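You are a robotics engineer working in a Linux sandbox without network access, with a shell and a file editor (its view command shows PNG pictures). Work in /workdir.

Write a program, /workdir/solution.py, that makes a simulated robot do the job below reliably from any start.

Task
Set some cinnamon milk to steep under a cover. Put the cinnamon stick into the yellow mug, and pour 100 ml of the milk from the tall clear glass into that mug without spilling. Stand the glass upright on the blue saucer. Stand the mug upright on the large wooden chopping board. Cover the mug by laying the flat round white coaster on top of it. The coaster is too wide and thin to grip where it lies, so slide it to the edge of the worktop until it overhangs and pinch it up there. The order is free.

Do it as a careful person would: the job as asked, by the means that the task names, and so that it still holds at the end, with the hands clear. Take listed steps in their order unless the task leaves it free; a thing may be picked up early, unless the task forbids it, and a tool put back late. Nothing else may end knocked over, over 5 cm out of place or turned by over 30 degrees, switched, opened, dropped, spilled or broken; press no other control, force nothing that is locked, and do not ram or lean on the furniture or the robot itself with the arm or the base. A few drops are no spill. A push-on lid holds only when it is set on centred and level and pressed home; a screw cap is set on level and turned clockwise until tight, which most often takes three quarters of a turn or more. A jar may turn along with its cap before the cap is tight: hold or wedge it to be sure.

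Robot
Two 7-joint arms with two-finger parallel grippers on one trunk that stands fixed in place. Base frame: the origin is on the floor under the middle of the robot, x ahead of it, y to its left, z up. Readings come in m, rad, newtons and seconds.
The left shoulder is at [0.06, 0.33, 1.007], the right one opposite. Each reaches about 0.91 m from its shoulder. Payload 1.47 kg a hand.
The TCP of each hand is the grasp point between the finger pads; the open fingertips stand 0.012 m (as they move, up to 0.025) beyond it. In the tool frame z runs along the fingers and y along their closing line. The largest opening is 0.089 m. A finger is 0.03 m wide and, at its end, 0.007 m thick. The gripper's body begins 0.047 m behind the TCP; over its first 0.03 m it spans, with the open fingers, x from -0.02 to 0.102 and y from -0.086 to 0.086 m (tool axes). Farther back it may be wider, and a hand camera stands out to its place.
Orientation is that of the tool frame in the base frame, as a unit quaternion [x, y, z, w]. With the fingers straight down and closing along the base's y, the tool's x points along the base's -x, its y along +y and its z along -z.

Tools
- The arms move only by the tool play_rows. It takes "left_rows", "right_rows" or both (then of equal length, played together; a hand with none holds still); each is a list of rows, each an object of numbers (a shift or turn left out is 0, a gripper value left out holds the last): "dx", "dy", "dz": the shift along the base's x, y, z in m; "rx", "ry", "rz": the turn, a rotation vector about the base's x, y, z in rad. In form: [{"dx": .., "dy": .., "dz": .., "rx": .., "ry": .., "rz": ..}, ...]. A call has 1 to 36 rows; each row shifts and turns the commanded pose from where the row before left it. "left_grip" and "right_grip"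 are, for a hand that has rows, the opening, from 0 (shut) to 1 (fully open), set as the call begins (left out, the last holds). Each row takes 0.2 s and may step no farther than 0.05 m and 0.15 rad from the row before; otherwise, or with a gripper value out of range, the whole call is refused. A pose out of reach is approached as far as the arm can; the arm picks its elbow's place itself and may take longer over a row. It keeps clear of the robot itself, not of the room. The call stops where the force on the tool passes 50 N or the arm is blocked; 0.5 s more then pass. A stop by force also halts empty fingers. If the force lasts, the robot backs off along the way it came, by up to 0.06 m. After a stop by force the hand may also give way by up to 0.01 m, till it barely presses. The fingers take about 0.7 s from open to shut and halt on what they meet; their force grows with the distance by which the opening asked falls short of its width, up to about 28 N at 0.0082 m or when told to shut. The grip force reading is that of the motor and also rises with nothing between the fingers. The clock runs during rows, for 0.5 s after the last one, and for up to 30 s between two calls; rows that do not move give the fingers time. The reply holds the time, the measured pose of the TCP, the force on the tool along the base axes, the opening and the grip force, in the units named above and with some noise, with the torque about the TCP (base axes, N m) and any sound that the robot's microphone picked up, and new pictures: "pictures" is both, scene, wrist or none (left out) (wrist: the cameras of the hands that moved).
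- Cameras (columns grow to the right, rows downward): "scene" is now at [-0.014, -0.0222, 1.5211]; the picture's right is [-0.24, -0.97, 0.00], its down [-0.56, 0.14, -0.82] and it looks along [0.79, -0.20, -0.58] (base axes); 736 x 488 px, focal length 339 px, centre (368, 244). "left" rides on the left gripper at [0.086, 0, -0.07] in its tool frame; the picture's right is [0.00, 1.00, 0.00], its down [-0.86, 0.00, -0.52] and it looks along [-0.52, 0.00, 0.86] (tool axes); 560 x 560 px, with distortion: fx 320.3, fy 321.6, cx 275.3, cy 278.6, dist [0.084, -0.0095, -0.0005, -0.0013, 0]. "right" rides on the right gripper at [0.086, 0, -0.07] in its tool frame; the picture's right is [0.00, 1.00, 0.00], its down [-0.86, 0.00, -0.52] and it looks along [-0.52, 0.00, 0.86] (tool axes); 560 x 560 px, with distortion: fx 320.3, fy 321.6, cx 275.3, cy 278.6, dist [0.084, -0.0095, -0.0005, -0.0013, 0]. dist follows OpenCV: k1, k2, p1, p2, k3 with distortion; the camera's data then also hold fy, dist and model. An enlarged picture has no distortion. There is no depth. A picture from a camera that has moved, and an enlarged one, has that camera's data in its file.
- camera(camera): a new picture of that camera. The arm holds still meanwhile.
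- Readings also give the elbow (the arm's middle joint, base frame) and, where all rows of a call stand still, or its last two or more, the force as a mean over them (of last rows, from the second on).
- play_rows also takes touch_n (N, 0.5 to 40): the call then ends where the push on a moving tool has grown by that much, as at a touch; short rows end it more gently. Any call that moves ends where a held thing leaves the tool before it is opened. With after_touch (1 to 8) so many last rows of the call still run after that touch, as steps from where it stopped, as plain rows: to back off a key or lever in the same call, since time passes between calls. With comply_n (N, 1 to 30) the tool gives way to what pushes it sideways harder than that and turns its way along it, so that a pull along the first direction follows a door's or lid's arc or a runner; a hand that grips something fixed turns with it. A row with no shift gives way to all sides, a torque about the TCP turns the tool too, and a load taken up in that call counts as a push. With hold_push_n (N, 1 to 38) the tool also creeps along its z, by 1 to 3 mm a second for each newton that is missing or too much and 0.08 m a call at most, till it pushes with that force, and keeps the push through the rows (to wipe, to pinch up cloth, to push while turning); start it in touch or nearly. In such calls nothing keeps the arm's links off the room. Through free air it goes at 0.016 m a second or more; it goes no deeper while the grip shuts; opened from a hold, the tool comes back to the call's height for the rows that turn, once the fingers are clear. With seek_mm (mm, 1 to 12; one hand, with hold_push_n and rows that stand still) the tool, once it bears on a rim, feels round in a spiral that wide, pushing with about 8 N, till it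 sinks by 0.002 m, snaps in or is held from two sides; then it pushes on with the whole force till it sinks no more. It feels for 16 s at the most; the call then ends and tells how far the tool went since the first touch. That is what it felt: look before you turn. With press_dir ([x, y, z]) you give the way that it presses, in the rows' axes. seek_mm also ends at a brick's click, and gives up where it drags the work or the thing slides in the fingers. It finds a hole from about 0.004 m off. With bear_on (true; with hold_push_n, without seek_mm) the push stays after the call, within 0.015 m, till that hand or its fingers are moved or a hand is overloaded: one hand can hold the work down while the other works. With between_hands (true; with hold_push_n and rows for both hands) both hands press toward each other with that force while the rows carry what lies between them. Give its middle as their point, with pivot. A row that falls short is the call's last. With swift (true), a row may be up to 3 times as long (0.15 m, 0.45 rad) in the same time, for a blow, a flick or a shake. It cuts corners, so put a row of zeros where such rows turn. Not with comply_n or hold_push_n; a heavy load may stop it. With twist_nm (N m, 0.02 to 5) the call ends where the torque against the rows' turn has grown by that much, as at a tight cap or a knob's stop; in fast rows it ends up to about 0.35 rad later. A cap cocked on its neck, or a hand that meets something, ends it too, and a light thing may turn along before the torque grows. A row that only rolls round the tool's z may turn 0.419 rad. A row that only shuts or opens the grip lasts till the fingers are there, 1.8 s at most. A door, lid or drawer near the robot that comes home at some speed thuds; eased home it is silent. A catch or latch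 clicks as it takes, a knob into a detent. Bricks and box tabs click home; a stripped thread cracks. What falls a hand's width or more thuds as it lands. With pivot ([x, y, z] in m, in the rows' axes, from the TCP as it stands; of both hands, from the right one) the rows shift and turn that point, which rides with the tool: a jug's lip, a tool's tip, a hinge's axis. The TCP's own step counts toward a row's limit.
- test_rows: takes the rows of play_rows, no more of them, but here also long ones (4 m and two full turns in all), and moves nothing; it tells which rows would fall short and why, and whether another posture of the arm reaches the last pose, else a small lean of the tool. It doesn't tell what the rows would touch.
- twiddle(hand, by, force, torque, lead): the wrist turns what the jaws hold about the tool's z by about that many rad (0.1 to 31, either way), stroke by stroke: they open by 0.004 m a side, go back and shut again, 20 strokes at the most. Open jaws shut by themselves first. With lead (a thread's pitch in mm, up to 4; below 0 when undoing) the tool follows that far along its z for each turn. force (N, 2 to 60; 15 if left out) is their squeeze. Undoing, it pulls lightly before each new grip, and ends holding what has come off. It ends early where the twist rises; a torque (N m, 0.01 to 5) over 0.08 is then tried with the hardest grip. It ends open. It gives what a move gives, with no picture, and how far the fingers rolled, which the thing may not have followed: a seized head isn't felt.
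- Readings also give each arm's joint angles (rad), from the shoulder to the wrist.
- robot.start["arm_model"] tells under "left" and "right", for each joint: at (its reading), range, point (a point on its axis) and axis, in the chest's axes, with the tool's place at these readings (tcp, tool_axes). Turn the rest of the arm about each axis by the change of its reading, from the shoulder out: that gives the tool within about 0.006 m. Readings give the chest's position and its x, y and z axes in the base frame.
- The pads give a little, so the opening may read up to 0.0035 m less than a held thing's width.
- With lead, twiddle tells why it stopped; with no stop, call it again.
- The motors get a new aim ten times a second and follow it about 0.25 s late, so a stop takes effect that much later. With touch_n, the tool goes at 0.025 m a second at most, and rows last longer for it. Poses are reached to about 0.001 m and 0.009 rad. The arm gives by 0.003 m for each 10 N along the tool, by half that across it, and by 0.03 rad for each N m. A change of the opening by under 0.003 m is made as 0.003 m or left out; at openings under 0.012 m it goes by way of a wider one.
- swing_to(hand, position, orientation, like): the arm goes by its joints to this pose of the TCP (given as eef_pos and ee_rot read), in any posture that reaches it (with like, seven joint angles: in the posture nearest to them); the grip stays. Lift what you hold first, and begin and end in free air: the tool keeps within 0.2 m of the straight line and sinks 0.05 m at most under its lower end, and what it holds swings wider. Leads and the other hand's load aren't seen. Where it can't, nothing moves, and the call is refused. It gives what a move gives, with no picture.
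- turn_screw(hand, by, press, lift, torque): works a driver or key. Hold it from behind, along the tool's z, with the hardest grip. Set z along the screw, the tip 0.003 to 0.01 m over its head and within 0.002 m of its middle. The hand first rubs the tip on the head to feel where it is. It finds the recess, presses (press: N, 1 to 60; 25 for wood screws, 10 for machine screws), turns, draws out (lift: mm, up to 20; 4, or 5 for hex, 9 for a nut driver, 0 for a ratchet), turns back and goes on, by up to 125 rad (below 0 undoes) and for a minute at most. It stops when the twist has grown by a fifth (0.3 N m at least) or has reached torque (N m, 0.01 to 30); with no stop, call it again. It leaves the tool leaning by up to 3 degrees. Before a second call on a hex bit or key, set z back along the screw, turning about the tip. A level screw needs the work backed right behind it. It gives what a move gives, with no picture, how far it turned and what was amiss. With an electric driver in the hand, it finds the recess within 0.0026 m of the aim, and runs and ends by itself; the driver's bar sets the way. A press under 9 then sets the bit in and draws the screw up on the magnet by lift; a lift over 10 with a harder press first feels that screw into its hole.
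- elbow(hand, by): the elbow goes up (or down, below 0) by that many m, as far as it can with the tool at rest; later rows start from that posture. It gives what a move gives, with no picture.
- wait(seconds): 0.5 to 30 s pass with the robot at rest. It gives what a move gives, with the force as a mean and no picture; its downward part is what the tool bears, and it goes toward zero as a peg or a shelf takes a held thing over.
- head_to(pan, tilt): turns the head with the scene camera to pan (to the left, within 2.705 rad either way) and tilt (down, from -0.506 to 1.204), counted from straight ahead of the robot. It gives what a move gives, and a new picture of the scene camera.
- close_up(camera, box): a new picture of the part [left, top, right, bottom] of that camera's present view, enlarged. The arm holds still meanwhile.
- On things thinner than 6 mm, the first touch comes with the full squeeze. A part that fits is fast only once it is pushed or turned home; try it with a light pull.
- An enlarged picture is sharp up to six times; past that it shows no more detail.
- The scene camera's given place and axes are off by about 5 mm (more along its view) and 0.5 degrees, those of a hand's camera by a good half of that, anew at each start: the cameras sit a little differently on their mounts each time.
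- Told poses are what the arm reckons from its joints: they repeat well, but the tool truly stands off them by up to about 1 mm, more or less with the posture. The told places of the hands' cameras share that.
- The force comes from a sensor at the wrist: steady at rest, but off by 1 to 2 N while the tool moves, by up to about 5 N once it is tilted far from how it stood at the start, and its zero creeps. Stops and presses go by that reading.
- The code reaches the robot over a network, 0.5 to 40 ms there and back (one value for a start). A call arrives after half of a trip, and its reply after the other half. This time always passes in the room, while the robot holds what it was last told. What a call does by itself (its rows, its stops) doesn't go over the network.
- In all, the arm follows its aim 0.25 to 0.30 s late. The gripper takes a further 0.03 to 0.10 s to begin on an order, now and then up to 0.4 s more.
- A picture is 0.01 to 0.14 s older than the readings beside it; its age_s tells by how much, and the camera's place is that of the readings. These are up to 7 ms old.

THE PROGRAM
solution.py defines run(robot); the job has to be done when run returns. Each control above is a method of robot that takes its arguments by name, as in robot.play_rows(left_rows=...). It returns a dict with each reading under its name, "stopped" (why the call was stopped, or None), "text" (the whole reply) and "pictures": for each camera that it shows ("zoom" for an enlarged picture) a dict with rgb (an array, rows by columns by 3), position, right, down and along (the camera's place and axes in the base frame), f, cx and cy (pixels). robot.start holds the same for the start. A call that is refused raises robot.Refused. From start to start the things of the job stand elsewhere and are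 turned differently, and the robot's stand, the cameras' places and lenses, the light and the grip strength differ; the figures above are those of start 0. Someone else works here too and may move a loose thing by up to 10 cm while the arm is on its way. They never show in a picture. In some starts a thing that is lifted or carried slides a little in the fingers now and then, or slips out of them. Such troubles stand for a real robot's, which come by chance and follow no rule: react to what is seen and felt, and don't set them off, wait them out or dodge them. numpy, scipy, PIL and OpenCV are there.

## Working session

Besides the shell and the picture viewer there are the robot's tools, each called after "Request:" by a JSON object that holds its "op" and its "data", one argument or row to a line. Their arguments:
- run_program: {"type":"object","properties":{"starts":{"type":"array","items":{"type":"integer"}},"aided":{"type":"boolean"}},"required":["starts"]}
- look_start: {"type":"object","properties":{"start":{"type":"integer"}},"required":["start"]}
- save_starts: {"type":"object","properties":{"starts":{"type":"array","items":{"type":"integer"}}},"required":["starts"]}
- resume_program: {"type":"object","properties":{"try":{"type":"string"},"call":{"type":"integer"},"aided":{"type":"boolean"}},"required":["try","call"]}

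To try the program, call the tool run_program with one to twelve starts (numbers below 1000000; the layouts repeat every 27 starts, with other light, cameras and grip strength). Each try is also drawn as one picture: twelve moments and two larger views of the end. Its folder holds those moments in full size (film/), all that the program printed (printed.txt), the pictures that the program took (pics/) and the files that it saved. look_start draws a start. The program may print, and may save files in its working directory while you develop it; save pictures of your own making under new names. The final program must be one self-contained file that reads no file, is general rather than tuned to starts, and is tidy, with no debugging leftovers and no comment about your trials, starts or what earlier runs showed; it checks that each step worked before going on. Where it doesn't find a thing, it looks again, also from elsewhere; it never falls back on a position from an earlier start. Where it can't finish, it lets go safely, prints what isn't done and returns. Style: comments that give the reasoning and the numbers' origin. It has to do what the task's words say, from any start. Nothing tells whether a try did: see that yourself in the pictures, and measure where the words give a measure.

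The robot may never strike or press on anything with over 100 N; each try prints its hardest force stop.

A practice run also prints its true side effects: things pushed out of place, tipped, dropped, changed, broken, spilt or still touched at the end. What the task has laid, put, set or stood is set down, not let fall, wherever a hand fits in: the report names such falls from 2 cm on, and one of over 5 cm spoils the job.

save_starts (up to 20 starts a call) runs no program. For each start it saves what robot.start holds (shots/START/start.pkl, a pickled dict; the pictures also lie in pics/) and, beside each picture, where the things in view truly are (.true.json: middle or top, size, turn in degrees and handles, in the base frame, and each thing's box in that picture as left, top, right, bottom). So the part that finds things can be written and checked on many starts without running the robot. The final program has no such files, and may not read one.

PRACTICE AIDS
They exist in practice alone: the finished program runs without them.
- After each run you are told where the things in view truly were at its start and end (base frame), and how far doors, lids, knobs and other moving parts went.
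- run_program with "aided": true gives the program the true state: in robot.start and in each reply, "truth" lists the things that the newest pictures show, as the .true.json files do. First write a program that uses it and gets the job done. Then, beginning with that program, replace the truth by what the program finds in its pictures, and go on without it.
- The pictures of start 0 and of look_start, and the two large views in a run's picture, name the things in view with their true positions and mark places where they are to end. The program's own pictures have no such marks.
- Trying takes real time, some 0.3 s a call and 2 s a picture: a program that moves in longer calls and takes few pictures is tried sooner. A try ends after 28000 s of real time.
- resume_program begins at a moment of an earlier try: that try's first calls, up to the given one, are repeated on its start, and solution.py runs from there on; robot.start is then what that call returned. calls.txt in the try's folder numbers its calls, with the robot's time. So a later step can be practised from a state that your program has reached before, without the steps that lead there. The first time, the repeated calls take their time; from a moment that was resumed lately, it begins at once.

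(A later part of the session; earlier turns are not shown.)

```bash
cd /workdir; ls; wc -l src/*; cat build.py; cat dev/logger.py; cat src/a_head.py src/b_geometry.py
```

```text
build.py
dev
pics
runs
shots
solution.py
src
start0
v
    48 src/a_head.py
   114 src/b_geometry.py
   209 src/c_plan.py
   507 src/d_moves.py
   104 src/e1_view.py
   209 src/e2_find.py
   163 src/e3_fit.py
   222 src/e4_eyes.py
    99 src/f_body.py
   536 src/g_job.py
  2211 total
import sys,re
mode=sys.argv[1]
R=lambda f:open('/workdir/'+f).read()
parts=[R('src/'+f) for f in('a_head.py','b_geometry.py','c_plan.py','d_moves.py')]
if mode=='aided': parts+=[R('dev/aided_eyes.py')]
else: parts+=[R('src/'+f) for f in('e1_view.py','e2_find.py','e3_fit.py','e4_eyes.py')]
parts+=[R('src/f_body.py'),R('src/g_job.py')]
s=parts[0]+'\n\n\n'.join(p.strip('\n') for p in parts[1:])+'\n'
if mode=='final':
    s=''.join(l for l in s.splitlines(True) if not re.match(r'\s*trace\(',l))
else:
    s+='''

np.set_printoptions(precision=4,suppress=True,linewidth=170)
def trace(*a):
    t=" ".join(map(str,[round(float(x),4) if isinstance(x,float) else x for x in a]))
    open("trace.txt","a").write(t+"\\n")
'''
    if mode=='dev': s+=R('dev/logger.py')
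    for f in sys.argv[2:]: s+=R(f)
open('/workdir/solution.py','w').write(s)
compile(s,'solution','exec'); print(len(s.splitlines()),'lines')


# ---- development only: log every picture with the program's state, and the truth if aided
import pickle, traceback, time as _time
NAMES={'board':'large chopping board','mug':'yellow mug','glass':'tall glass','saucer':'saucer','coaster':'coaster','stick':'cinnamon stick'}
_call=Body.call; _job=[]
def _logged(s,control,**kw):
    r=_call(s,control,**kw)
    for cam,p in (r.get('pictures') or {}).items():
        pic=dict(p); pic['rgb']=cv2.imencode('.png',p['rgb'])[1]; j=_job[0] if _job else None
        st=[f.name for f in traceback.extract_stack()]
        rec=dict(tag=[n for n in st if n in('look_round','look_at','seat','survey','find_worktop')][-1],stack=st[st.index('run')+1:-2],cam=cam,pic=pic,truth=r.get('truth'),time=s.readings['time_s'],
                 poses={h:s.pose(h) for h in HANDS},widths={h:s.width(h) for h in HANDS},joints={h:s.joints(h) for h in HANDS})
        if j: rec.update(prior={n:tuple(t) for n,t in j.scene.things.items()},edge=(j.scene.facing,j.scene.edge),shifts=dict(j.eyes.shifts),doubts=dict(j.eyes.doubts),
                         name=j.held and j.held.name,grip=j.held and tuple(j.held.choice['grip']))
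        with open('looks.pkl','ab') as f: pickle.dump(rec,f)
        _logged.n+=1; trace('PIC',_logged.n,cam,'/'.join(rec['stack'][2:]),'t=%.1f'%rec['time'])
    return r
_logged.n=0; Body.call=_logged
def run(robot):
    j=Job(robot); _job.append(j); j.do()
    trace('END',j.body.readings['time_s'],'cpu',_time.process_time(),{n:np.round(t.foot,4).tolist() for n,t in j.scene.things.items()})
"""Cinnamon milk, set to steep under a cover.

The mug goes onto the board first, while it is empty. Then the stick goes in, 100 ml of milk are
poured, the glass is stood on the saucer, and the coaster is slid to the edge, pinched and laid on.

The head camera finds the things to about a centimetre, a hand camera again just before each is
used. Moves are chosen by a search over grips and arm postures against a model of the worktop.
Lengths are in m, angles in rad, volumes in ml, and places in the base frame.
"""
from collections import namedtuple
from functools import partial

import cv2
import numpy as np
from scipy.optimize import least_squares
from scipy.spatial.transform import Rotation

DEG = np.pi / 180
UP = np.array([0.0, 0.0, 1.0])
HANDS = ("left", "right")
DOSE = 100.0

# The sizes of the kitchen's things, as measured in enlarged pictures.
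TOP, TOP_THICKNESS = 0.91, 0.028                # the worktop
BOARD_SIZE, BOARD_HEIGHT = (0.45, 0.32), 0.018
MUG_HEIGHT, MUG_RADIUS, MUG_INNER, MUG_FLOOR = 0.092, 0.041, 0.0355, 0.006
HANDLE_REACH, HANDLE_LOW, HANDLE_HIGH = 0.076, 0.012, 0.081
HANDLE_LINE = ((0.050, 0.074), (0.060, 0.074), (0.068, 0.068), (0.070, 0.056), (0.069, 0.044),
               (0.065, 0.033), (0.058, 0.025), (0.049, 0.020))     # its middle, as (reach, height)
GLASS_HEIGHT, GLASS_FOOT_RADIUS, GLASS_RADIUS = 0.140, 0.027, 0.032
GLASS_FLOOR, GLASS_BORE = 0.010, (0.025, 0.030)    # inner radius at the floor and at the rim
GLASS_SOLE, GLASS_LIP = 0.0255, 0.0285          # radii of the lines that its foot and rim show
SAUCER_RADIUS, SAUCER_HEIGHT, SAUCER_WELL = 0.065, 0.018, 0.005
COASTER_RADIUS, COASTER_HEIGHT = 0.066, 0.007
STICK_LENGTH, STICK_WIDTH, STICK_HEIGHT = 0.080, 0.012, 0.010

HEAD = np.array([0.0, 0.0, 1.51])               # about where the head's camera is
OPEN = 0.089                                    # the jaws' widest opening


class Trouble(Exception):
    """A step did not go as planned; it may be tried again after a fresh look."""


class NoWay(Trouble):
    """Neither arm can begin a step as things stand; nothing has been moved."""


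# ---------------------------------------------------------------------------------------------
# Geometry and kinematics
# ---------------------------------------------------------------------------------------------

def heading(angle):
    return np.array([np.cos(angle), np.sin(angle), 0.0])


def bearing(vector):
    return float(np.arctan2(vector[1], vector[0]))


def flat(vectors):
    """Length of the level part of a vector, or of many."""
    return np.hypot(vectors[..., 0], vectors[..., 1])


def at_height(point, z):
    return np.array([point[0], point[1], z])


def turn(vector):
    """Rotation matrices of rotation vectors."""
    return Rotation.from_rotvec(vector).as_matrix()


def turn_between(start, end):
    """Rotation vectors, about the base's axes, that carry one orientation into another."""
    return Rotation.from_matrix(end @ np.swapaxes(start, -1, -2)).as_rotvec()


def tool_frame(azimuth, pitch, roll=0.0):
    """Fingers pointing along an azimuth, pitched down; with no roll the camera is on top."""
    z = heading(azimuth) * np.cos(pitch) - UP * np.sin(pitch)
    y = heading(azimuth - np.pi / 2)
    return turn(z * roll) @ np.column_stack([np.cross(y, z), y, z])


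def circle(radius, z, count):
    angles = np.linspace(0, 2 * np.pi, count, endpoint=False)
    return np.column_stack([radius * np.cos(angles), radius * np.sin(angles), np.full(count, z)])


class Arm:
    """Kinematics of one arm from the robot's own model, for many postures at once."""

    def __init__(self, start, hand):
        model = start["arm_model"][hand]
        chest, chest_axes = np.array(start["chest position"]), np.array(start["chest axes"])
        axes = np.array(model["axis"]) @ chest_axes
        self.axes = axes / np.linalg.norm(axes, axis=1, keepdims=True)
        self.points = np.array(model["point"]) @ chest_axes + chest
        self.tcp = np.array(model["tcp"]) @ chest_axes + chest
        self.frame = (np.array(model["tool_axes"]) @ chest_axes).T
        self.readings = np.array(model["at"])
        self.low, self.high = np.array(model["range"]).T
        self.shoulder = self.points[1]
        self.sense = np.sign(self.axes[0, 2])       # the left arm's first joint turns clockwise
        self.skews = [np.cross(np.eye(3), axis) for axis in self.axes]

    def forward(self, joints):
        """Tool places and frames, joint points and joint axes for postures of shape (n, 7)."""
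        angles = (joints - self.readings)[:, :, None, None]
        sines, versines = np.sin(angles), 1 - np.cos(angles)
        rotation = np.broadcast_to(np.eye(3), (len(joints), 3, 3))
        point = np.broadcast_to(self.points[0], (len(joints), 3))
        links = np.diff(np.vstack([self.points, self.tcp]), axis=0)
        points, axes = [], []
        for j, skew in enumerate(self.skews):
            points.append(point)
            axes.append(rotation @ self.axes[j])
            rotation = rotation @ (np.eye(3) + sines[:, j] * skew + versines[:, j] * (skew @ skew))
            point = point + rotation @ links[j]
        return point, rotation @ self.frame, np.stack(points, 1), np.stack(axes, 1)

    def approach(self, joints, places, frames, rounds, damping=1e-5):
        """Least joint motion toward tool poses, which is how play_rows steers the arm.

        Returns the postures, the error left, and how far each is from a singular posture.
        """
        for remaining in range(rounds, -1, -1):
            place, frame, points, axes = self.forward(joints)
            error = np.hstack([places - place, np.cross(frame, frames, axis=1).sum(2) / 2])
            jacobian = np.concatenate([np.cross(axes, place[:, None] - points), axes], 2)
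            gram = np.swapaxes(jacobian, 1, 2) @ jacobian
            if remaining:
                pull = np.linalg.solve(gram + damping * np.eye(6), error[..., None])
                step = (jacobian @ pull)[..., 0]
                step /= np.maximum(1, np.abs(step).max(1, keepdims=True) / 0.6)
                joints = np.clip(joints + step, self.low, self.high)
        reversed_frame = (frame * frames).sum((1, 2)) < 0
        miss = np.abs(error).max(1) + reversed_frame
        return joints, miss, np.sqrt(np.abs(np.linalg.det(gram)))

    def postures(self, places, frames):
        """Distinct postures for each tool pose, as (index of the pose, joints)."""
        # Seeds: the elbow above the arm's line or to either side of it, times the wrist's bends.
        seeds = np.array([[swivel, 0.3, -1.4 * swivel, 1.7, twist, bend, roll]
                          for swivel in (-0.7, 0.0, 0.7)
                          for twist, bend in ((0, 1.2), (0, -0.9), (2.0, 1.2), (-2.0, 1.2))
                          for roll in (-1.6, 1.6)])
        index = np.repeat(np.arange(len(places)), len(seeds))
        joints = np.tile(seeds, (len(places), 1))
        wrists = (places - 0.25 * frames[:, :, 2] - self.shoulder)[index]
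        joints[:, 0] += self.sense * np.arctan2(wrists[:, 1], wrists[:, 0])
        joints, _, _ = self.approach(joints, places[index], frames[index], 14, damping=5e-3)
        joints, miss, _ = self.approach(joints, places[index], frames[index], 4)
        reached = miss < 1e-3
        index, joints = index[reached], joints[reached]
        _, first = np.unique(np.column_stack([index, np.round(joints / 0.6)]), axis=0,
                             return_index=True)
        return index[first], joints[first]
```

```bash
cd /workdir; cat src/c_plan.py
```

```text
# ---------------------------------------------------------------------------------------------
# Clearance and the search for moves
# ---------------------------------------------------------------------------------------------

# One straight move of the tool. "load" holds the spheres of a carried thing in the tool frame;
# "touch" lists the (part, obstacle) pairs that are meant to meet, with part "all" for the hand.
Leg = namedtuple("Leg", "place frame width load touch", defaults=(None, ()))

# A way to do one stage of a step: its legs, how much it is disliked, and what it has settled.
Option = namedtuple("Option", "legs cost choice")

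# A planned run of stages: "first" and "last" are postures, "choice" is all that has been settled,
# and "stages" holds, for each stage, its legs and what had been settled with it.
Plan = namedtuple("Plan", "hand first last stages cost choice")

Prism = namedtuple("Prism", "x y yaw half_x half_y radius low high")


def post(place, radius, low, high):
    return Prism(place[0], place[1], 0.0, 0.0, 0.0, radius, low, high)


def spheres(points, radius):
    points = np.reshape(points, (-1, 3))
    return np.column_stack([points, np.broadcast_to(radius, len(points))])


def fingertip(width):
    """How far the fingertips stand beyond the TCP; the linkage swings them out as it shuts."""
    return float(np.interp(width, (0.0, 0.025, 0.061, OPEN), (0.025, 0.024, 0.020, 0.012)))


def finger_spheres(width):
    tip, half = fingertip(width), width / 2
    return np.array([[x, side * (half + out), tip - back, radius]
                     for x in (-0.010, 0.010) for side in (-1, 1)
                     for out, back, radius in ((0.003, 0.004, 0.005), (0.006, 0.022, 0.007))])


def palm_spheres(width):
    """Knuckles, body, camera and wrist housing, from the gripper's outline in the pictures."""
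    widths = (0.008, 0.025, 0.061, OPEN)
    out = np.interp(width, widths, (0.056, 0.064, 0.078, 0.086)) - 0.014
    back = np.interp(width, widths, (-0.043, -0.047, -0.058, -0.070))
    paired = [(0, width / 2 + 0.012, fingertip(width) - 0.045, 0.014), (0, out, back, 0.016),
              (0, 0.045, -0.09, 0.016), (0.004, 0.026, -0.071, 0.026), (0, 0.018, -0.115, 0.036)]
    return np.array([(x, side * y, z, r) for x, y, z, r in paired for side in (-1, 1)]
                    + [(0.095, 0, -0.083, 0.022), (0.065, 0, -0.105, 0.014), (0, 0, -0.16, 0.040),
                       (0, 0, -0.21, 0.045), (0, 0, -0.27, 0.047)])


def arm_spheres(points, axes):
    """Upper arm, elbow, forearm and wrist; the joint housings stand out along their axes."""
    elbow, wrist = points[:, 3], points[:, 5]
    forearm = axes[:, 4] * np.sign((axes[:, 4] * (wrist - elbow)).sum(1, keepdims=True))
    centres = [(points[:, 1] + 2 * points[:, 2]) / 3, elbow + 0.04 * axes[:, 3],
               elbow - 0.04 * axes[:, 3], wrist - 0.25 * forearm, wrist - 0.17 * forearm,
               wrist - 0.09 * forearm, wrist + 0.04 * axes[:, 5], wrist - 0.04 * axes[:, 5]]
    return np.stack(centres, 1), np.array([0.08, 0.08, 0.08, 0.06, 0.055, 0.065, 0.05, 0.05])


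def gaps(prisms, centres, radii):
    """Distance from spheres (n, m) to upright prisms with round corners (k): shape (n, m, k)."""
    x, y, yaw, half_x, half_y, radius, low, high = np.array(prisms, np.float32).T
    centres = centres.astype(np.float32)[..., None]
    dx, dy, z = centres[..., 0, :] - x, centres[..., 1, :] - y, centres[..., 2, :]
    a = np.abs(dx * np.cos(yaw) + dy * np.sin(yaw)) - half_x
    b = np.abs(dy * np.cos(yaw) - dx * np.sin(yaw)) - half_y
    side = np.maximum(np.sqrt(np.maximum(a, 0) ** 2 + np.maximum(b, 0) ** 2) - radius, 0)
    over = np.maximum(np.maximum(low - z, z - high), 0)
    return np.sqrt(side * side + over * over) - np.asarray(radii, np.float32)[..., None]


class Planner:
    """Beam search over the stages of a step, for one arm among given obstacles."""

    # Least clearance. Fingers and loads pass close by design; the arm's model is the roughest.
    MARGINS = {"fingers": 0.003, "load": 0.003, "palm": 0.003, "arm": 0.010}
    ROOMY = 0.03            # more clearance than this earns nothing: twice the head camera's error
    LIMIT_MARGIN = 0.07     # rad that every joint stays inside its range

    def __init__(self, hand, arm, obstacles, leeway=0.0):
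        self.hand, self.arm, self.leeway = hand, arm, leeway      # leeway is taken off the margins
        self.names, self.prisms = list(obstacles), list(obstacles.values())

    def clearance(self, joints, width, loads=None, touch=()):
        """The clearance to spare in each posture."""
        place, frame, points, axes = self.arm.forward(joints)
        parts = {"fingers": finger_spheres(width), "palm": palm_spheres(width)}
        if loads is not None:
            parts["load"] = loads
        centres = {part: place[:, None] + balls[..., :3] @ np.swapaxes(frame, 1, 2)
                   for part, balls in parts.items()}
        radii = {part: balls[..., 3] for part, balls in parts.items()}
        centres["arm"], radii["arm"] = arm_spheres(points, axes)
        spare = np.ones(len(joints))
        for part, balls in centres.items():
            skipped = {name for who, name in touch if who == part or (who == "all" and part != "arm")}
            if part == "arm":
                skipped.add(self.hand + " base")
            # Only obstacles near the cloud of all these spheres need the exact test.
            low, high = balls.min((0, 1)), balls.max((0, 1))
            near = gaps(self.prisms, (low + high)[None, None] / 2,
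                        np.linalg.norm(high - low) / 2 + radii[part].max())[0, 0] < 2 * self.ROOMY
            prisms = [p for p, name, close in zip(self.prisms, self.names, near)
                      if close and name not in skipped]
            if prisms:
                least = gaps(prisms, balls, radii[part]).min((1, 2))
                spare = np.minimum(spare, least - self.MARGINS[part] + self.leeway)
        # The hand against its own upper arm, and the wrist against the column it stands on.
        own = np.linalg.norm(centres["palm"] - centres["arm"][:, :1], axis=2) - radii["palm"] - 0.08
        column = gaps([self.prisms[self.names.index(self.hand + " base")]], centres["arm"][:, 4:],
                      radii["arm"][4:])
        return np.minimum(spare, np.minimum(own.min(1), column.min((1, 2))))

    def swing_clearance(self, start, ends, width):
        """The clearance to spare on the straight ways in joint space from one posture to many."""
        shares = np.linspace(0, 1, 14)[1:-1, None, None]
        joints = (start + shares * (ends - start)).reshape(-1, 7)
        return self.clearance(joints, width).reshape(len(shares), -1).min(0)

    def follow(self, joints, options):
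        """Run each option's legs from its posture. Returns end postures and costs (inf: no way)."""
        joints, cost = joints.copy(), np.zeros(len(joints))
        for number, model in enumerate(options[0].legs):
            alive = np.flatnonzero(np.isfinite(cost))
            if not len(alive):
                break
            legs = [options[i].legs[number] for i in alive]
            loads = None if model.load is None else np.array([leg.load for leg in legs])
            place, frame, _, _ = self.arm.forward(joints[alive])
            shift = np.array([leg.place for leg in legs]) - place
            spin = turn_between(frame, np.array([leg.frame for leg in legs]))
            # Steps of 3 cm or 0.17 rad are too short to jump over any of the things.
            size = np.maximum(np.linalg.norm(shift, axis=1) / 0.03, np.linalg.norm(spin, axis=1) / 0.17)
            counts = np.maximum(1, np.ceil(size))
            worst = np.zeros(len(alive))
            for step in range(1, int(counts.max()) + 1):
                on = np.flatnonzero((step <= counts) & np.isfinite(worst))
                if not len(on):
                    break
                share, before = (step / counts[on])[:, None], joints[alive[on]]
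                after, miss, agility = self.arm.approach(
                    before, place[on] + share * shift[on], turn(share * spin[on]) @ frame[on], 3)
                joints[alive[on]] = after
                spare = self.clearance(after, model.width, None if loads is None else loads[on],
                                       model.touch)
                limit = np.minimum(after - self.arm.low, self.arm.high - after).min(1)
                travel = np.abs(after - before).max(1)
                # Agility is about 0.1 in the open and 0 with the arm stretched or axes in line.
                unease = (np.maximum(0, 1 - spare / self.ROOMY) ** 2 + np.maximum(0, 1 - limit / 0.4) ** 2
                          + 2 * np.maximum(0, 1 - agility / 0.04) ** 2)
                unease[(miss > 1e-3) | (spare < 0) | (limit < self.LIMIT_MARGIN) | (travel > 0.5)
                       | (agility < 0.008)] = np.inf
                worst[on] = np.maximum(worst[on], unease)
                cost[alive[on]] += 0.03 * travel
            cost[alive] += worst * min(1.0, 3 / len(options[0].legs))
        return joints, cost

    def extend(self, plans, stage, breadth):
        """Try every option of the next stage on every plan, and keep the best."""
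        offers = {id(plan.choice): plan.choice for plan in plans}
        offers = {key: stage(self.hand, choice) for key, choice in offers.items()}
        pairs = [(plan, option) for plan in plans for option in offers[id(plan.choice)]]
        if not pairs:
            return []
        lasts, costs = self.follow(np.array([plan.last for plan, _ in pairs]), [o for _, o in pairs])
        costs += [plan.cost + option.cost for plan, option in pairs]
        return self.best([(plan, option, last, cost) for (plan, option), last, cost
                          in zip(pairs, lasts, costs) if np.isfinite(cost)], breadth)

    @staticmethod
    def best(results, breadth):
        """The cheapest, with at most four postures for an option, so that the beam stays varied."""
        kept, choices, counts = [], {}, {}
        for plan, option, last, cost in sorted(results, key=lambda result: result[3]):
            key = id(option)
            counts[key] = counts.get(key, 0) + 1
            if counts[key] <= 4 and len(kept) < breadth:
                choice = choices.setdefault(key, {**plan.choice, **option.choice})
                kept.append(Plan(plan.hand, plan.first, last, plan.stages + [(option.legs, choice)],
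                                 cost, choice))
        return kept

    def search(self, stages, joints, choice, free, breadth):
        """Plans for all stages, best first.

        They begin in the present posture or, if free, in any posture at the first leg's pose.
        """
        if free:
            options = stages[0](self.hand, choice)
            if not options:
                return []
            index, firsts = self.arm.postures(np.array([o.legs[0].place for o in options]),
                                              np.array([o.legs[0].frame for o in options]))
            if not len(index):
                return []
            lasts, costs = self.follow(firsts, [options[i] for i in index])
            costs += 0.05 * np.abs(firsts - joints).max(1) + [options[i].cost for i in index]
            plans = self.best([(Plan(self.hand, first, first, [], 0.0, choice), options[i], last, cost)
                               for i, first, last, cost in zip(index, firsts, lasts, costs)
                               if np.isfinite(cost)], breadth)
        else:
            plans = self.extend([Plan(self.hand, joints, joints, [], 0.0, choice)], stages[0], breadth)
        for stage in stages[1:]:
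            plans = self.extend(plans, stage, breadth)
        return plans
```

```bash
cd /workdir; cat src/d_moves.py
```

```text
# ---------------------------------------------------------------------------------------------
# The scene, and the ways in which each stage of the job can be done
# ---------------------------------------------------------------------------------------------

# "foot" is the middle of a thing's underside; "yaw" points along the stick or to the handle.
Thing = namedtuple("Thing", "foot yaw")

# A held thing's foot and axes in the tool frame, and its outline as spheres in its own axes.
Grip = namedtuple("Grip", "foot frame outline")

# Where a hand's swings begin and end: they may sink 0.05, and the glass is 0.14 tall.
HIGH = TOP + 0.25

# Side grips, as (pitch of the fingers, height of the TCP, how far it stops short of the axis, cost).
# Each is as low as the palm, 0.047 behind the TCP, allows: the more of a vessel stands above the
# pads, the further it can slide before it is lost, and the flatter the fingers, the more does.
SIDE_GRIPS = {"mug": ((9 * DEG, 0.046, 0.005, 0.0), (20 * DEG, 0.055, 0.008, 0.3),
                      (30 * DEG, 0.060, 0.008, 0.9), (45 * DEG, 0.070, 0.005, 2.5),
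                      (62 * DEG, 0.066, 0.005, 2.5)),
              "glass": ((20 * DEG, 0.070, 0.005, 0.0), (26 * DEG, 0.075, 0.007, 0.3))}
WIDTHS = {"mug": 0.080, "glass": 0.059, "stick": STICK_WIDTH, "coaster": COASTER_HEIGHT}
STAND_OFF = 0.085       # from here the open fingertips are 0.03 clear of the mug
CARRY = 0.035           # vessels are carried low, just over the board and saucer, in case they slip

STICK_OPENING = 0.036   # leaves 0.012 to either side of the stick
STICK_END = 0.014       # the stick is held this far from its end, so that the rest can hang down
FINGER_HALF = 0.015     # half the width of a finger

OVERHANG_DEPTH = 0.024  # the coaster's middle stays this far on the worktop: 0.042 overhangs
PINCH_OPENING = 0.04
PINCH_RADIUS = MUG_RADIUS + 0.005   # the lower fingertip has to stay outside the mug's rim

MOST_TILT = 88 * DEG    # the glass is all but empty there
HEAD_OF_MILK = 0.4 * DEG    # milk stops running when it stands this much over the lip, as gauged


def fan(middle, reach, step):
    """Angles to both sides of a middle one, each with a small cost for its distance from it."""
    count = int(round(reach / step))
    return [(middle + k * step, 0.15 * (k * step) ** 2) for k in range(-count, count + 1)]


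def outline(name, yaw=0.0):
    """A thing's outline as spheres about its foot; yaw turns the mug's handle."""
    if name == "mug":
        handle = [heading(yaw) * (HANDLE_REACH - 0.012) + UP * z for z in (0.025, 0.047, 0.069)]
        return np.vstack([spheres(circle(MUG_RADIUS, 0, 10), 0), spheres(handle, 0.012),
                          spheres(UP * MUG_HEIGHT / 2, MUG_RADIUS),
                          spheres(circle(MUG_RADIUS, MUG_HEIGHT, 10), 0)])
    if name == "glass":
        return np.vstack([spheres(circle(GLASS_FOOT_RADIUS, 0, 8), 0),
                          spheres(np.outer((0.03, 0.055, 0.08, 0.108), UP), (0.028, 0.029, 0.030, 0.031)),
                          spheres(circle(GLASS_RADIUS, GLASS_HEIGHT, 8), 0)])
    if name == "coaster":
        return spheres(circle(COASTER_RADIUS, 0, 14), 0)
    return spheres([(x, 0, STICK_HEIGHT / 2) for x in (-0.035, 0, 0.035)], STICK_HEIGHT / 2)


def grip_on(foot, axes, shape, place, frame):
    """The grip of a tool at (place, frame) on a thing at (foot, axes)."""
    return Grip((foot - place) @ frame, frame.T @ axes, shape)


def slip(before, after):
    """How far a held thing has slid and turned between two grips."""
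    return np.linalg.norm([after.foot - before.foot, turn_between(before.frame, after.frame)], axis=1)


def carrying(grip, foot, axes, width, touch=()):
    """The leg that brings a held thing to a foot and axes."""
    frame = axes @ grip.frame.T
    load = spheres(grip.outline[:, :3] @ grip.frame.T + grip.foot, grip.outline[:, 3])
    return Leg(foot - frame @ grip.foot, frame, width, load, touch)


class Scene:
    """What is known of the worktop and the things on it."""

    def __init__(self, facing, edge):
        self.facing, self.edge = facing, edge       # the front edge: its inward bearing and distance
        self.inward, self.leftward = heading(facing), heading(facing + np.pi / 2)
        self.things = {}
        self.missing = set()        # things that were searched for in vain; they stay as obstacles
        self.spiced = False         # whether the stick is in the mug
        self.filled = None          # the milk that the glass held at first
        self.milk = None            # and what it holds now

    def knows(self, *names):
        return all(name in self.things and name not in self.missing for name in names)

    def spice(self):
        self.spiced = True
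        self.things.pop("stick", None)

    def poured(self):
        """A pour is true to about 3 ml, so twice that counts as the dose; an empty glass gives no more."""
        return self.filled is not None and self.milk < max(self.filled - DOSE + 6, 10)

    def covered(self):
        return "coaster" in self.things and self.things["coaster"].foot[2] > TOP + MUG_HEIGHT / 2

    def depth(self, point):
        """How far a point lies behind the front edge."""
        return float(np.dot(point, self.inward)) - self.edge

    def overhang(self, along):
        """The coaster's foot when it overhangs, at a place along the edge."""
        return self.inward * (self.edge + OVERHANG_DEPTH) + self.leftward * along + UP * TOP

    def on_board(self, points, margin):
        """Whether points lie over the board, at least a margin from its edges."""
        if "board" not in self.things:
            return np.zeros(points.shape[:-1], bool)
        foot, yaw = self.things["board"]
        offsets = np.abs((points - foot) @ turn(UP * yaw))[..., :2]
        return np.all(offsets < np.array(BOARD_SIZE) / 2 - margin, axis=-1)

    def ground(self, name, points):
        """The heights at which a thing rests if its middle is over these points."""
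        heights = TOP + BOARD_HEIGHT * (self.on_board(points, 0.0) & (name != "board"))
        for upper, lower, reach, rise in (("coaster", "mug", MUG_RADIUS, MUG_HEIGHT),
                                          ("glass", "saucer", 0.03, SAUCER_WELL)):
            if name == upper and lower in self.things:
                foot = self.things[lower].foot
                heights = np.where(flat(points - foot) < reach, foot[2] + rise, heights)
        return heights

    def free_spots(self, name, around):
        """Level, free places for a vessel near a point, as (foot, cost)."""
        others = [prism for other, prism in self.obstacles().items()
                  if other in self.things and other not in (name, "board")]
        spots = []
        for offset in np.vstack([np.zeros(3), circle(0.04, 0, 6), circle(0.09, 0, 8), circle(0.16, 0, 8)]):
            point = at_height(around + offset, TOP)
            if self.depth(point) > 0.06 and gaps(others, point[None, None], 0.0).min() > MUG_RADIUS + 0.01:
                if self.on_board(point, MUG_RADIUS):
                    spots.append((point + UP * BOARD_HEIGHT, 10 * flat(offset)))
                elif not self.on_board(point, -MUG_RADIUS - 0.01):
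                    spots.append((point, 10 * flat(offset)))
        return spots[:8]

    def slab(self, near, far, high):
        middle = self.inward * (self.edge + (near + far) / 2)
        return Prism(middle[0], middle[1], self.facing, (far - near) / 2, 2.0, 0.0, 0.0, high)

    def obstacles(self):
        # Whatever stands behind the job's things is kept clear of as one block, and so is the
        # far side of the aisle, which is 0.97 wide.
        behind = max([0.3] + [self.depth(thing.foot) for name, thing in self.things.items()
                              if name != "board"]) + 0.09
        found = {"worktop": self.slab(0.0, 2.0, TOP), "behind": self.slab(behind, 2.0, TOP + 0.12),
                 "aisle": self.slab(-2.0, -0.9, 2.5)}
        for name, (foot, yaw) in self.things.items():
            x, y, z = foot
            if name == "board":
                found[name] = Prism(x, y, yaw, BOARD_SIZE[0] / 2, BOARD_SIZE[1] / 2, 0, z, z + BOARD_HEIGHT)
            elif name == "stick":
                found[name] = Prism(x, y, yaw, STICK_LENGTH / 2, STICK_WIDTH / 2, 0, z, z + STICK_HEIGHT)
            else:
                radius, height = {"mug": (MUG_RADIUS, MUG_HEIGHT), "glass": (GLASS_RADIUS, GLASS_HEIGHT),
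                                  "saucer": (SAUCER_RADIUS, SAUCER_HEIGHT),
                                  "coaster": (COASTER_RADIUS, COASTER_HEIGHT)}[name]
                found[name] = post(foot, radius, z, z + height)
            if name == "mug":
                x, y, _ = foot + heading(yaw) * (HANDLE_REACH - 0.02)
                found["handle"] = Prism(x, y, yaw, 0.013, 0.0, 0.007, z + HANDLE_LOW, z + HANDLE_HIGH)
        return found


class Moves:
    """Stages for the planner. Each lists its options, given the hand and the choices so far."""

    def __init__(self, scene, arms):
        self.scene, self.arms = scene, arms

    def outward(self, hand, point):
        """The bearing from a shoulder to a point, along which the arm reaches best."""
        return bearing(point - self.arms[hand].shoulder)

    def overhead(self, hand, place, frame, width, **extras):
        """The leg to high over a place, drawn in to where the wrist is at most 0.58 from the shoulder."""
        wrist = at_height(place, HIGH) - 0.25 * frame[:, 2] - self.arms[hand].shoulder
        excess = max(0.0, flat(wrist) - np.sqrt(0.58 ** 2 - wrist[2] ** 2))
        return Leg(at_height(place, HIGH) - heading(bearing(wrist)) * min(excess, 0.2), frame, width, **extras)

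    def afresh(self, failed, stage, hand, choice):
        """A stage's options; those within 20 degrees of an orientation that has failed are less liked."""
        def repeats(frame):
            return sum(np.linalg.norm(turn_between(other, frame)) < 20 * DEG for other in failed)

        return [option._replace(cost=option.cost + 0.4 * repeats(option.legs[-1].frame))
                for option in stage(hand, choice)]

    def look_out(self, point, hand, choice):
        """High over the worktop, where the camera looks steeply at a point or as near to it as can be."""
        options = []
        for aside in (0.0, 0.12, -0.12, 0.3, -0.3, 0.5, -0.5):
            aim = at_height(point, HIGH + 0.02) + self.scene.leftward * aside
            for azimuth, cost in fan(self.outward(hand, aim), 30 * DEG, 30 * DEG):
                leg = Leg(aim - heading(azimuth) * 0.17, tool_frame(azimuth, 35 * DEG), OPEN)
                options.append(Option([leg], cost + 10 * abs(aside), {}))
        return options

    def routes(self, start, end):
        """Ways for a held thing's foot, as (three waypoints, cost): low, round either side, or over."""
        low, middle = max(TOP + CARRY, end[2] + 0.017), (start + end) / 2
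        if flat(end - start) < 0.025:
            return [([at_height(point, max(start[2], end[2] + 0.01)) for point in (start, middle, end)], 0.0)]
        # The way round the front stays over the worktop, so that what slips does not go to the floor.
        front = middle - self.scene.inward * np.clip(self.scene.depth(middle) - 0.05, 0.0, 0.13)
        return [([at_height(point, z) for point in (start, via, end)], cost) for via, z, cost in (
            (middle, low, 0.0), (front, low, 0.25), (middle + 0.09 * self.scene.inward, low, 0.3),
            (middle, TOP + GLASS_HEIGHT + 0.03, 1.2))]

    def carry(self, name, choice, waypoints, azimuth):
        """Legs that take the held thing, upright, through waypoints and round to an azimuth."""
        gone = (("all", name),) + ((("all", "handle"),) if name == "mug" else ())
        swept = (azimuth - choice["azimuth"] + np.pi) % (2 * np.pi) - np.pi
        return [carrying(choice["grip"], point, turn(UP * (choice["azimuth"] + share * swept)),
                         choice["width"], gone + ((("load", "worktop"), ("load", "board"), ("load", "saucer"))
                                                  if share == 0 else ()))
                for point, share in zip(waypoints, (0, 0.5, 1))]

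    # ----- the mug and the glass -----

    def side_pose(self, name, choice):
        """The tool's pose when it grips a vessel."""
        place = (self.scene.things[name].foot + UP * choice["height"]
                 - heading(choice["azimuth"]) * choice["short"])
        return place, tool_frame(choice["azimuth"], choice["pitch"])

    def reach_vessel(self, name, hand, choice):
        """From high up to a place before the vessel from which the hand's camera sees all of it."""
        options = []
        for azimuth, cost in fan(self.outward(hand, self.scene.things[name].foot), 75 * DEG, 15 * DEG):
            for pitch, height, short, grip_cost in SIDE_GRIPS[name]:
                settled = {"azimuth": azimuth, "pitch": pitch, "height": height, "short": short}
                place, frame = self.side_pose(name, settled)
                near = place - heading(azimuth) * STAND_OFF + UP * 0.04
                options.append(Option([self.overhead(hand, near, frame, OPEN), Leg(near, frame, OPEN)],
                                      cost + grip_cost, settled))
        return options

    def take_vessel(self, name, hand, choice):
        """Level with the grip, then straight in, so that the pads slide along the round wall."""
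        foot, yaw = self.scene.things[name]
        azimuth = choice["azimuth"]
        place, frame = self.side_pose(name, choice)
        grip = grip_on(foot, turn(UP * azimuth), outline(name, yaw - azimuth), place, frame)
        legs = [Leg(place - heading(azimuth) * STAND_OFF, frame, OPEN),
                Leg(place, frame, OPEN, touch=(("all", name),))]
        return [Option(legs, 0.0, {"grip": grip, "foot": foot, "width": WIDTHS[name],
                                   "handle": yaw - azimuth})]

    def put_vessel(self, name, spots, hand, choice):
        """Carry a vessel to one of the spots, given as (foot, cost), and stand it there."""
        options = []
        for spot, spot_cost in spots:
            for azimuth, cost in fan(self.outward(hand, spot), 60 * DEG, 20 * DEG) + [(choice["azimuth"], 0.0)]:
                for waypoints, route_cost in self.routes(choice["foot"], spot):
                    legs = self.carry(name, choice, waypoints, azimuth)
                    legs.append(carrying(choice["grip"], spot, turn(UP * azimuth), choice["width"],
                                         legs[0].touch))
                    options.append(Option(legs, spot_cost + cost + route_cost,
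                                          {"azimuth": azimuth, "foot": spot, "leg": legs[-1]}))
        return options

    def leave_vessel(self, name, hand, choice):
        """Straight back with open fingers, then up."""
        leg = choice["leg"]
        back = leg.place - heading(choice["azimuth"]) * STAND_OFF
        gone = (("all", name), ("all", "handle")) if name == "mug" else (("all", name),)
        return [Option([Leg(back, leg.frame, OPEN, touch=gone),
                        self.overhead(hand, back, leg.frame, OPEN, touch=gone)], 0.0, {})]

    def board_spots(self):
        """Places on the board, with the mug's wall at least 0.065 from its edges."""
        foot, yaw = self.scene.things["board"]
        spots = [foot + UP * BOARD_HEIGHT + heading(yaw) * along + heading(yaw + np.pi / 2) * across
                 for along in (-0.10, -0.06, 0.06, 0.10) for across in (-0.05, 0.0, 0.05)]
        # Everything else is brought to the mug, so it should be near the arm that reaches the
        # glass; with its fingers steeply down, as for the stick, an arm works well out to 0.65.
        glass = self.scene.things.get("glass", self.scene.things["mug"]).foot
        shoulder = min((arm.shoulder for arm in self.arms.values()),
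                       key=lambda point: flat(point - glass) + 2 * flat(point - foot))
        costs = [8 * max(0.0, flat(spot - shoulder) - 0.65) + 2 * flat(spot - foot) for spot in spots]
        return sorted(zip(spots, costs), key=lambda pair: pair[1])[:3]

    def saucer_spots(self):
        return [(self.scene.things["saucer"].foot + UP * SAUCER_WELL, 0.0)]

    # ----- pouring -----

    def tipped(self, choice, tilt):
        """The leg that holds the glass at a tilt, with its lip over the mug and its wall off the rim."""
        mug = self.scene.things["mug"].foot
        toward = heading(choice["azimuth"] + choice["slant"])
        slope = tilt + np.arctan2(GLASS_RADIUS - GLASS_FOOT_RADIUS, GLASS_HEIGHT)
        # The wall keeps 0.012 from the rim, more while the glass is still upright. The lip ends
        # 0.008 short of the mug's axis, since the stream leaves it with some speed.
        gap, lip = np.interp(tilt, (0, 30 * DEG), (0.025, 0.012)), -0.008
        rise = min(0.075, (gap + (lip + MUG_RADIUS) * np.cos(slope)) / np.sin(slope))
        if slope < np.pi / 4:
            lip = min(lip, (rise * np.sin(slope) - gap) / np.cos(slope) - MUG_RADIUS)
        axes = turn(np.cross(UP, toward) * tilt) @ turn(UP * choice["azimuth"])
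        foot = (mug + toward * lip + UP * (MUG_HEIGHT + rise)
                - axes @ (heading(choice["slant"]) * GLASS_RADIUS + UP * GLASS_HEIGHT))
        return carrying(choice["grip"], foot, axes, choice["width"], (("all", "glass"), ("load", "mug")))

    def bring_glass(self, hand, choice):
        """Carry the glass to the mug's side.

        It will be tipped slantwise: straight sideways the palm would bear on the mug's rim, and
        straight ahead the wrist would have to climb high over it.
        """
        options = []
        for azimuth, cost in fan(self.outward(hand, self.scene.things["mug"].foot), 60 * DEG, 20 * DEG):
            for slant, slant_cost in ((45, 0.0), (-45, 0.0), (28, 0.2), (-28, 0.2), (58, 0.2), (-58, 0.2)):
                settled = {**choice, "azimuth": azimuth, "slant": slant * DEG}
                stance = self.tipped(settled, 0.0)
                settled["foot"] = foot = stance.place + stance.frame @ choice["grip"].foot
                for waypoints, route_cost in self.routes(choice["foot"], foot - UP * 0.017):
                    legs = self.carry("glass", choice, waypoints, azimuth)
                    legs.append(stance._replace(touch=legs[-1].touch))
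                    options.append(Option(legs, cost + slant_cost + route_cost, settled))
        return options

    def tip_glass(self, hand, choice):
        """All the way over and back."""
        tilts = (15 * DEG, 30 * DEG, 50 * DEG, 70 * DEG, MOST_TILT, 60 * DEG, 30 * DEG, 0.0)
        return [Option([self.tipped(choice, tilt) for tilt in tilts], 0.0, {})]

    # ----- the stick -----

    def stick_pose(self, choice):
        """The tool's pose with the lowest corner of its pads on the worktop beside the stick."""
        corner = self.scene.things["stick"].foot - heading(choice["azimuth"]) * (STICK_LENGTH / 2 - STICK_END)
        place = corner + tool_frame(choice["azimuth"], choice["pitch"]) @ (FINGER_HALF, 0, -fingertip(STICK_WIDTH))
        return place, tool_frame(choice["azimuth"], choice["pitch"], choice["roll"])

    def reach_stick(self, hand, choice):
        """The fingers slope along the stick, over one of its ends."""
        options = []
        for end in (0.0, np.pi):
            for pitch, cost in ((42, 0.0), (52, 0.1), (62, 0.3), (75, 0.6), (87, 0.8)):
                for roll in (0.0, np.pi):
                    settled = {"azimuth": self.scene.things["stick"].yaw + end, "pitch": pitch * DEG, "roll": roll}
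                    place, frame = self.stick_pose(settled)
                    near = place + UP * 0.06 - heading(settled["azimuth"]) * 0.02
                    options.append(Option([self.overhead(hand, near, frame, STICK_OPENING),
                                           Leg(near, frame, STICK_OPENING)], cost + 0.05 * roll, settled))
        return options

    def take_stick(self, hand, choice):
        foot, yaw = self.scene.things["stick"]
        azimuth = yaw if np.cos(yaw - choice["azimuth"]) > 0 else yaw + np.pi
        place, frame = self.stick_pose({**choice, "azimuth": azimuth})
        grip = grip_on(foot, turn(UP * azimuth), outline("stick"), place, frame)
        touch = (("all", "stick"), ("fingers", "worktop"), ("fingers", "board"), ("load", "worktop"),
                 ("load", "board"))
        lifted = foot + UP * 0.04
        legs = [Leg(place + UP * 0.025, frame, STICK_OPENING), Leg(place, frame, STICK_OPENING, touch=touch),
                carrying(grip, lifted, turn(UP * azimuth), STICK_WIDTH, touch)]
        raised = self.overhead(hand, place, frame, STICK_WIDTH, load=legs[-1].load, touch=touch)
        return [Option(legs + [raised], 0.0, {"grip": grip, "azimuth": azimuth})]

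    def stick_in_mug(self, choice):
        """Legs to over the mug and into it, with the hand rolled over so that the stick hangs down."""
        grip, pitch = choice["grip"], choice["drop pitch"]
        frame = tool_frame(choice["drop azimuth"], pitch, choice["roll"] + np.pi)
        axes = frame @ grip.frame
        held = grip.foot + grip.frame @ (STICK_END - STICK_LENGTH / 2, 0, 0)
        # The held end goes 0.02 past the mug's axis and the free end to 0.005 over its floor,
        # unless the fingers' lower edge would then come within 0.007 of the near rim.
        past, rim = 0.02, np.sqrt(MUG_INNER ** 2 - 0.021 ** 2)
        clear = MUG_HEIGHT + (2 * FINGER_HALF + 0.007 - (past + rim) * np.sin(pitch)) / np.cos(pitch)
        height = max(MUG_FLOOR + 0.005 - axes[2, 0] * (STICK_LENGTH - STICK_END), clear)
        point = self.scene.things["mug"].foot + heading(choice["drop azimuth"]) * past + UP * height
        foot = point + frame @ (grip.foot - held)
        gone = (("all", "stick"),)
        return [carrying(grip, foot + UP * 0.11, axes, STICK_WIDTH, gone),
                carrying(grip, foot, axes, STICK_WIDTH, gone + (("fingers", "mug"), ("load", "mug"),
                                                                ("load", "board")))]

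    def bring_stick(self, hand, choice):
        options = []
        for azimuth, cost in fan(self.outward(hand, self.scene.things["mug"].foot), 150 * DEG, 30 * DEG):
            for pitch, pitch_cost in ((72, 0.0), (62, 0.1), (52, 0.3), (40, 0.5), (30, 0.7)):
                # The stick has to hang within 28 degrees of upright to fit the mug's bore.
                if 88 * DEG < pitch * DEG + choice["pitch"] < 118 * DEG:
                    settled = {**choice, "drop azimuth": azimuth, "drop pitch": pitch * DEG}
                    over = self.stick_in_mug(settled)[0]
                    turned = self.overhead(hand, over.place, over.frame, STICK_WIDTH, load=over.load, touch=over.touch)
                    options.append(Option([turned, over], 0.2 * cost + pitch_cost, settled))
        return options

    def put_stick(self, hand, choice):
        over, inside = self.stick_in_mug(choice)
        out = Leg(inside.place + UP * 0.07, inside.frame, 0.02, touch=inside.touch)
        return [Option([over, inside, out, self.overhead(hand, out.place, out.frame, 0.02)], 0.0, {})]

    # ----- the coaster -----

    def reach_coaster(self, hand, choice):
        """Shut fingers over the coaster's middle."""
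        foot, options = self.scene.things["coaster"].foot, []
        for azimuth, cost in fan(self.outward(hand, foot), 80 * DEG, 40 * DEG):
            for pitch, pitch_cost in ((90, 0.0), (70, 0.3), (50, 0.6)):
                frame = tool_frame(azimuth, pitch * DEG)
                near = foot + UP * 0.15 - heading(azimuth) * 0.09 * np.cos(pitch * DEG)
                options.append(Option([self.overhead(hand, near, frame, 0.0), Leg(near, frame, 0.0)],
                                      cost + pitch_cost, {"frame": frame}))
        return options

    def slide_coaster(self, ends, hand, choice):
        """Press on its middle and draw it to one of the ends, given as (place along the edge, cost)."""
        foot, frame, options = self.scene.things["coaster"].foot, choice["frame"], []
        lowest = frame @ (-FINGER_HALF if frame[2, 0] > 0.05 else 0.0, 0, fingertip(0.0))
        place = foot + UP * COASTER_HEIGHT - lowest
        grip = grip_on(foot, np.eye(3), outline("coaster"), place, frame)
        touch = (("all", "coaster"), ("fingers", "worktop"), ("load", "worktop"))
        if foot[2] > TOP:
            touch += (("fingers", "board"), ("load", "board"))
        for along, cost in ends:
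            end = self.scene.overhang(along)
            drawn = carrying(grip, end, np.eye(3), 0.0, touch)
            options.append(Option([Leg(place + UP * 0.015, frame, 0.0), Leg(place, frame, 0.0, touch=touch), drawn,
                                   Leg(drawn.place + UP * 0.03, frame, 0.0, touch=touch),
                                   self.overhead(hand, drawn.place, frame, 0.0)], cost, {"foot": end}))
        return options

    def pinch_pose(self, choice):
        frame = tool_frame(choice["azimuth"], 0.0, choice["roll"])
        place = (self.scene.things["coaster"].foot + UP * COASTER_HEIGHT / 2
                 - frame[:, 2] * (PINCH_RADIUS + fingertip(COASTER_HEIGHT)))
        return place, frame

    def reach_overhang(self, hand, choice):
        """Level fingers, one over the other, before the overhang and high enough to look at it."""
        options = []
        # A coaster that lies askew on the mug is pinched again, from wherever it stands out.
        for azimuth, cost in (fan(self.outward(hand, self.scene.things["mug"].foot), 90 * DEG, 15 * DEG)
                              if self.scene.covered() else fan(self.scene.facing, 30 * DEG, 10 * DEG)):
            for roll in (-np.pi / 2, np.pi / 2):
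                settled = {"azimuth": azimuth, "roll": roll}
                place, frame = self.pinch_pose(settled)
                near = place - frame[:, 2] * 0.04 + UP * 0.10
                options.append(Option([self.overhead(hand, near, frame, PINCH_OPENING),
                                       Leg(near, frame, PINCH_OPENING)], cost, settled))
        return options

    def pinch_coaster(self, hand, choice):
        foot = self.scene.things["coaster"].foot
        place, frame = self.pinch_pose(choice)
        axes = turn(UP * choice["azimuth"])
        grip = grip_on(foot, axes, outline("coaster"), place, frame)
        touch = (("all", "coaster"), ("load", "worktop"), ("load", "mug"))
        # The hand goes up and a little back, to take the lower knuckle round the edge.
        lifted = foot - frame[:, 2] * 0.01 + UP * 0.09
        legs = [Leg(place - frame[:, 2] * 0.04, frame, PINCH_OPENING),
                Leg(place, frame, PINCH_OPENING, touch=touch), carrying(grip, lifted, axes, COASTER_HEIGHT, touch)]
        return [Option(legs, 0.0, {"grip": grip, "foot": lifted})]

    def bring_coaster(self, hand, choice):
        """To just before the mug, and high enough for the camera to see its rim."""
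        rim, options = self.scene.things["mug"].foot + UP * MUG_HEIGHT, []
        for azimuth, cost in fan(self.outward(hand, rim), 75 * DEG, 15 * DEG):
            for rise, rise_cost in ((0.075, 0.0), (0.04, 0.3), (0.11, 0.3)):
                before = rim - heading(azimuth) * 0.05 + UP * rise
                start = at_height(choice["foot"], before[2])
                legs = self.carry("coaster", {**choice, "width": COASTER_HEIGHT},
                                  (start, (start + before) / 2, before), azimuth)
                options.append(Option(legs, cost + rise_cost, {"azimuth": azimuth}))
        return options

    def lay_coaster(self, hand, choice):
        """Down onto the rim, then straight back from under it, and up."""
        rim, axes = self.scene.things["mug"].foot + UP * MUG_HEIGHT, turn(UP * choice["azimuth"])
        touch = (("all", "coaster"), ("load", "mug"), ("fingers", "mug"), ("fingers", "handle"))
        over, laid = (carrying(choice["grip"], rim + UP * rise, axes, COASTER_HEIGHT, touch)
                      for rise in (0.025, 0.0))
        back = laid.place - laid.frame[:, 2] * 0.06
        # The lower finger passes close over the handle, so it had better not lie beneath.
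        beneath = np.cos(self.scene.things["mug"].yaw - choice["azimuth"]) < -np.cos(30 * DEG)
        return [] if beneath else [Option([over, laid, Leg(back, laid.frame, 0.025, touch=touch),
                                           self.overhead(hand, back, laid.frame, 0.025, touch=touch)], 0.0, {})]


def parked(arm, hand, scene):
    """A folded posture, 66 degrees to the side: out of the head's view, yet clear of the aisle."""
    side = 1 if hand == "left" else -1
    return np.array([arm.sense * (scene.facing + side * 66 * DEG), -0.3, 0.0, 1.8, 0.0, 1.45, 0.0])


def robot_obstacles(arms, hand, other_joints):
    """The robot's own stand, head and arm bases, and the other arm where it rests."""
    found = {"stand": Prism(0.0, 0.0, 0.0, 0.22, 0.45, 0.0, 0.0, 0.76),
             "neck": post((-0.05, 0.0), 0.06, 0.7, 1.6), "head": post((-0.02, 0.0), 0.11, 1.38, 1.65)}
    for name, arm in arms.items():
        found[name + " base"] = post(arm.shoulder, 0.075 if name == hand else 0.11, 0.7, 1.08)
        if name != hand:
            place, _, points, _ = arm.forward(other_joints[None])
            for label, point in (("elbow", points[0, 3]), ("wrist", points[0, 5]), ("hand", place[0])):
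                found["other " + label] = post(point, 0.12, point[2] - 0.12, point[2] + 0.12)
    return found
```

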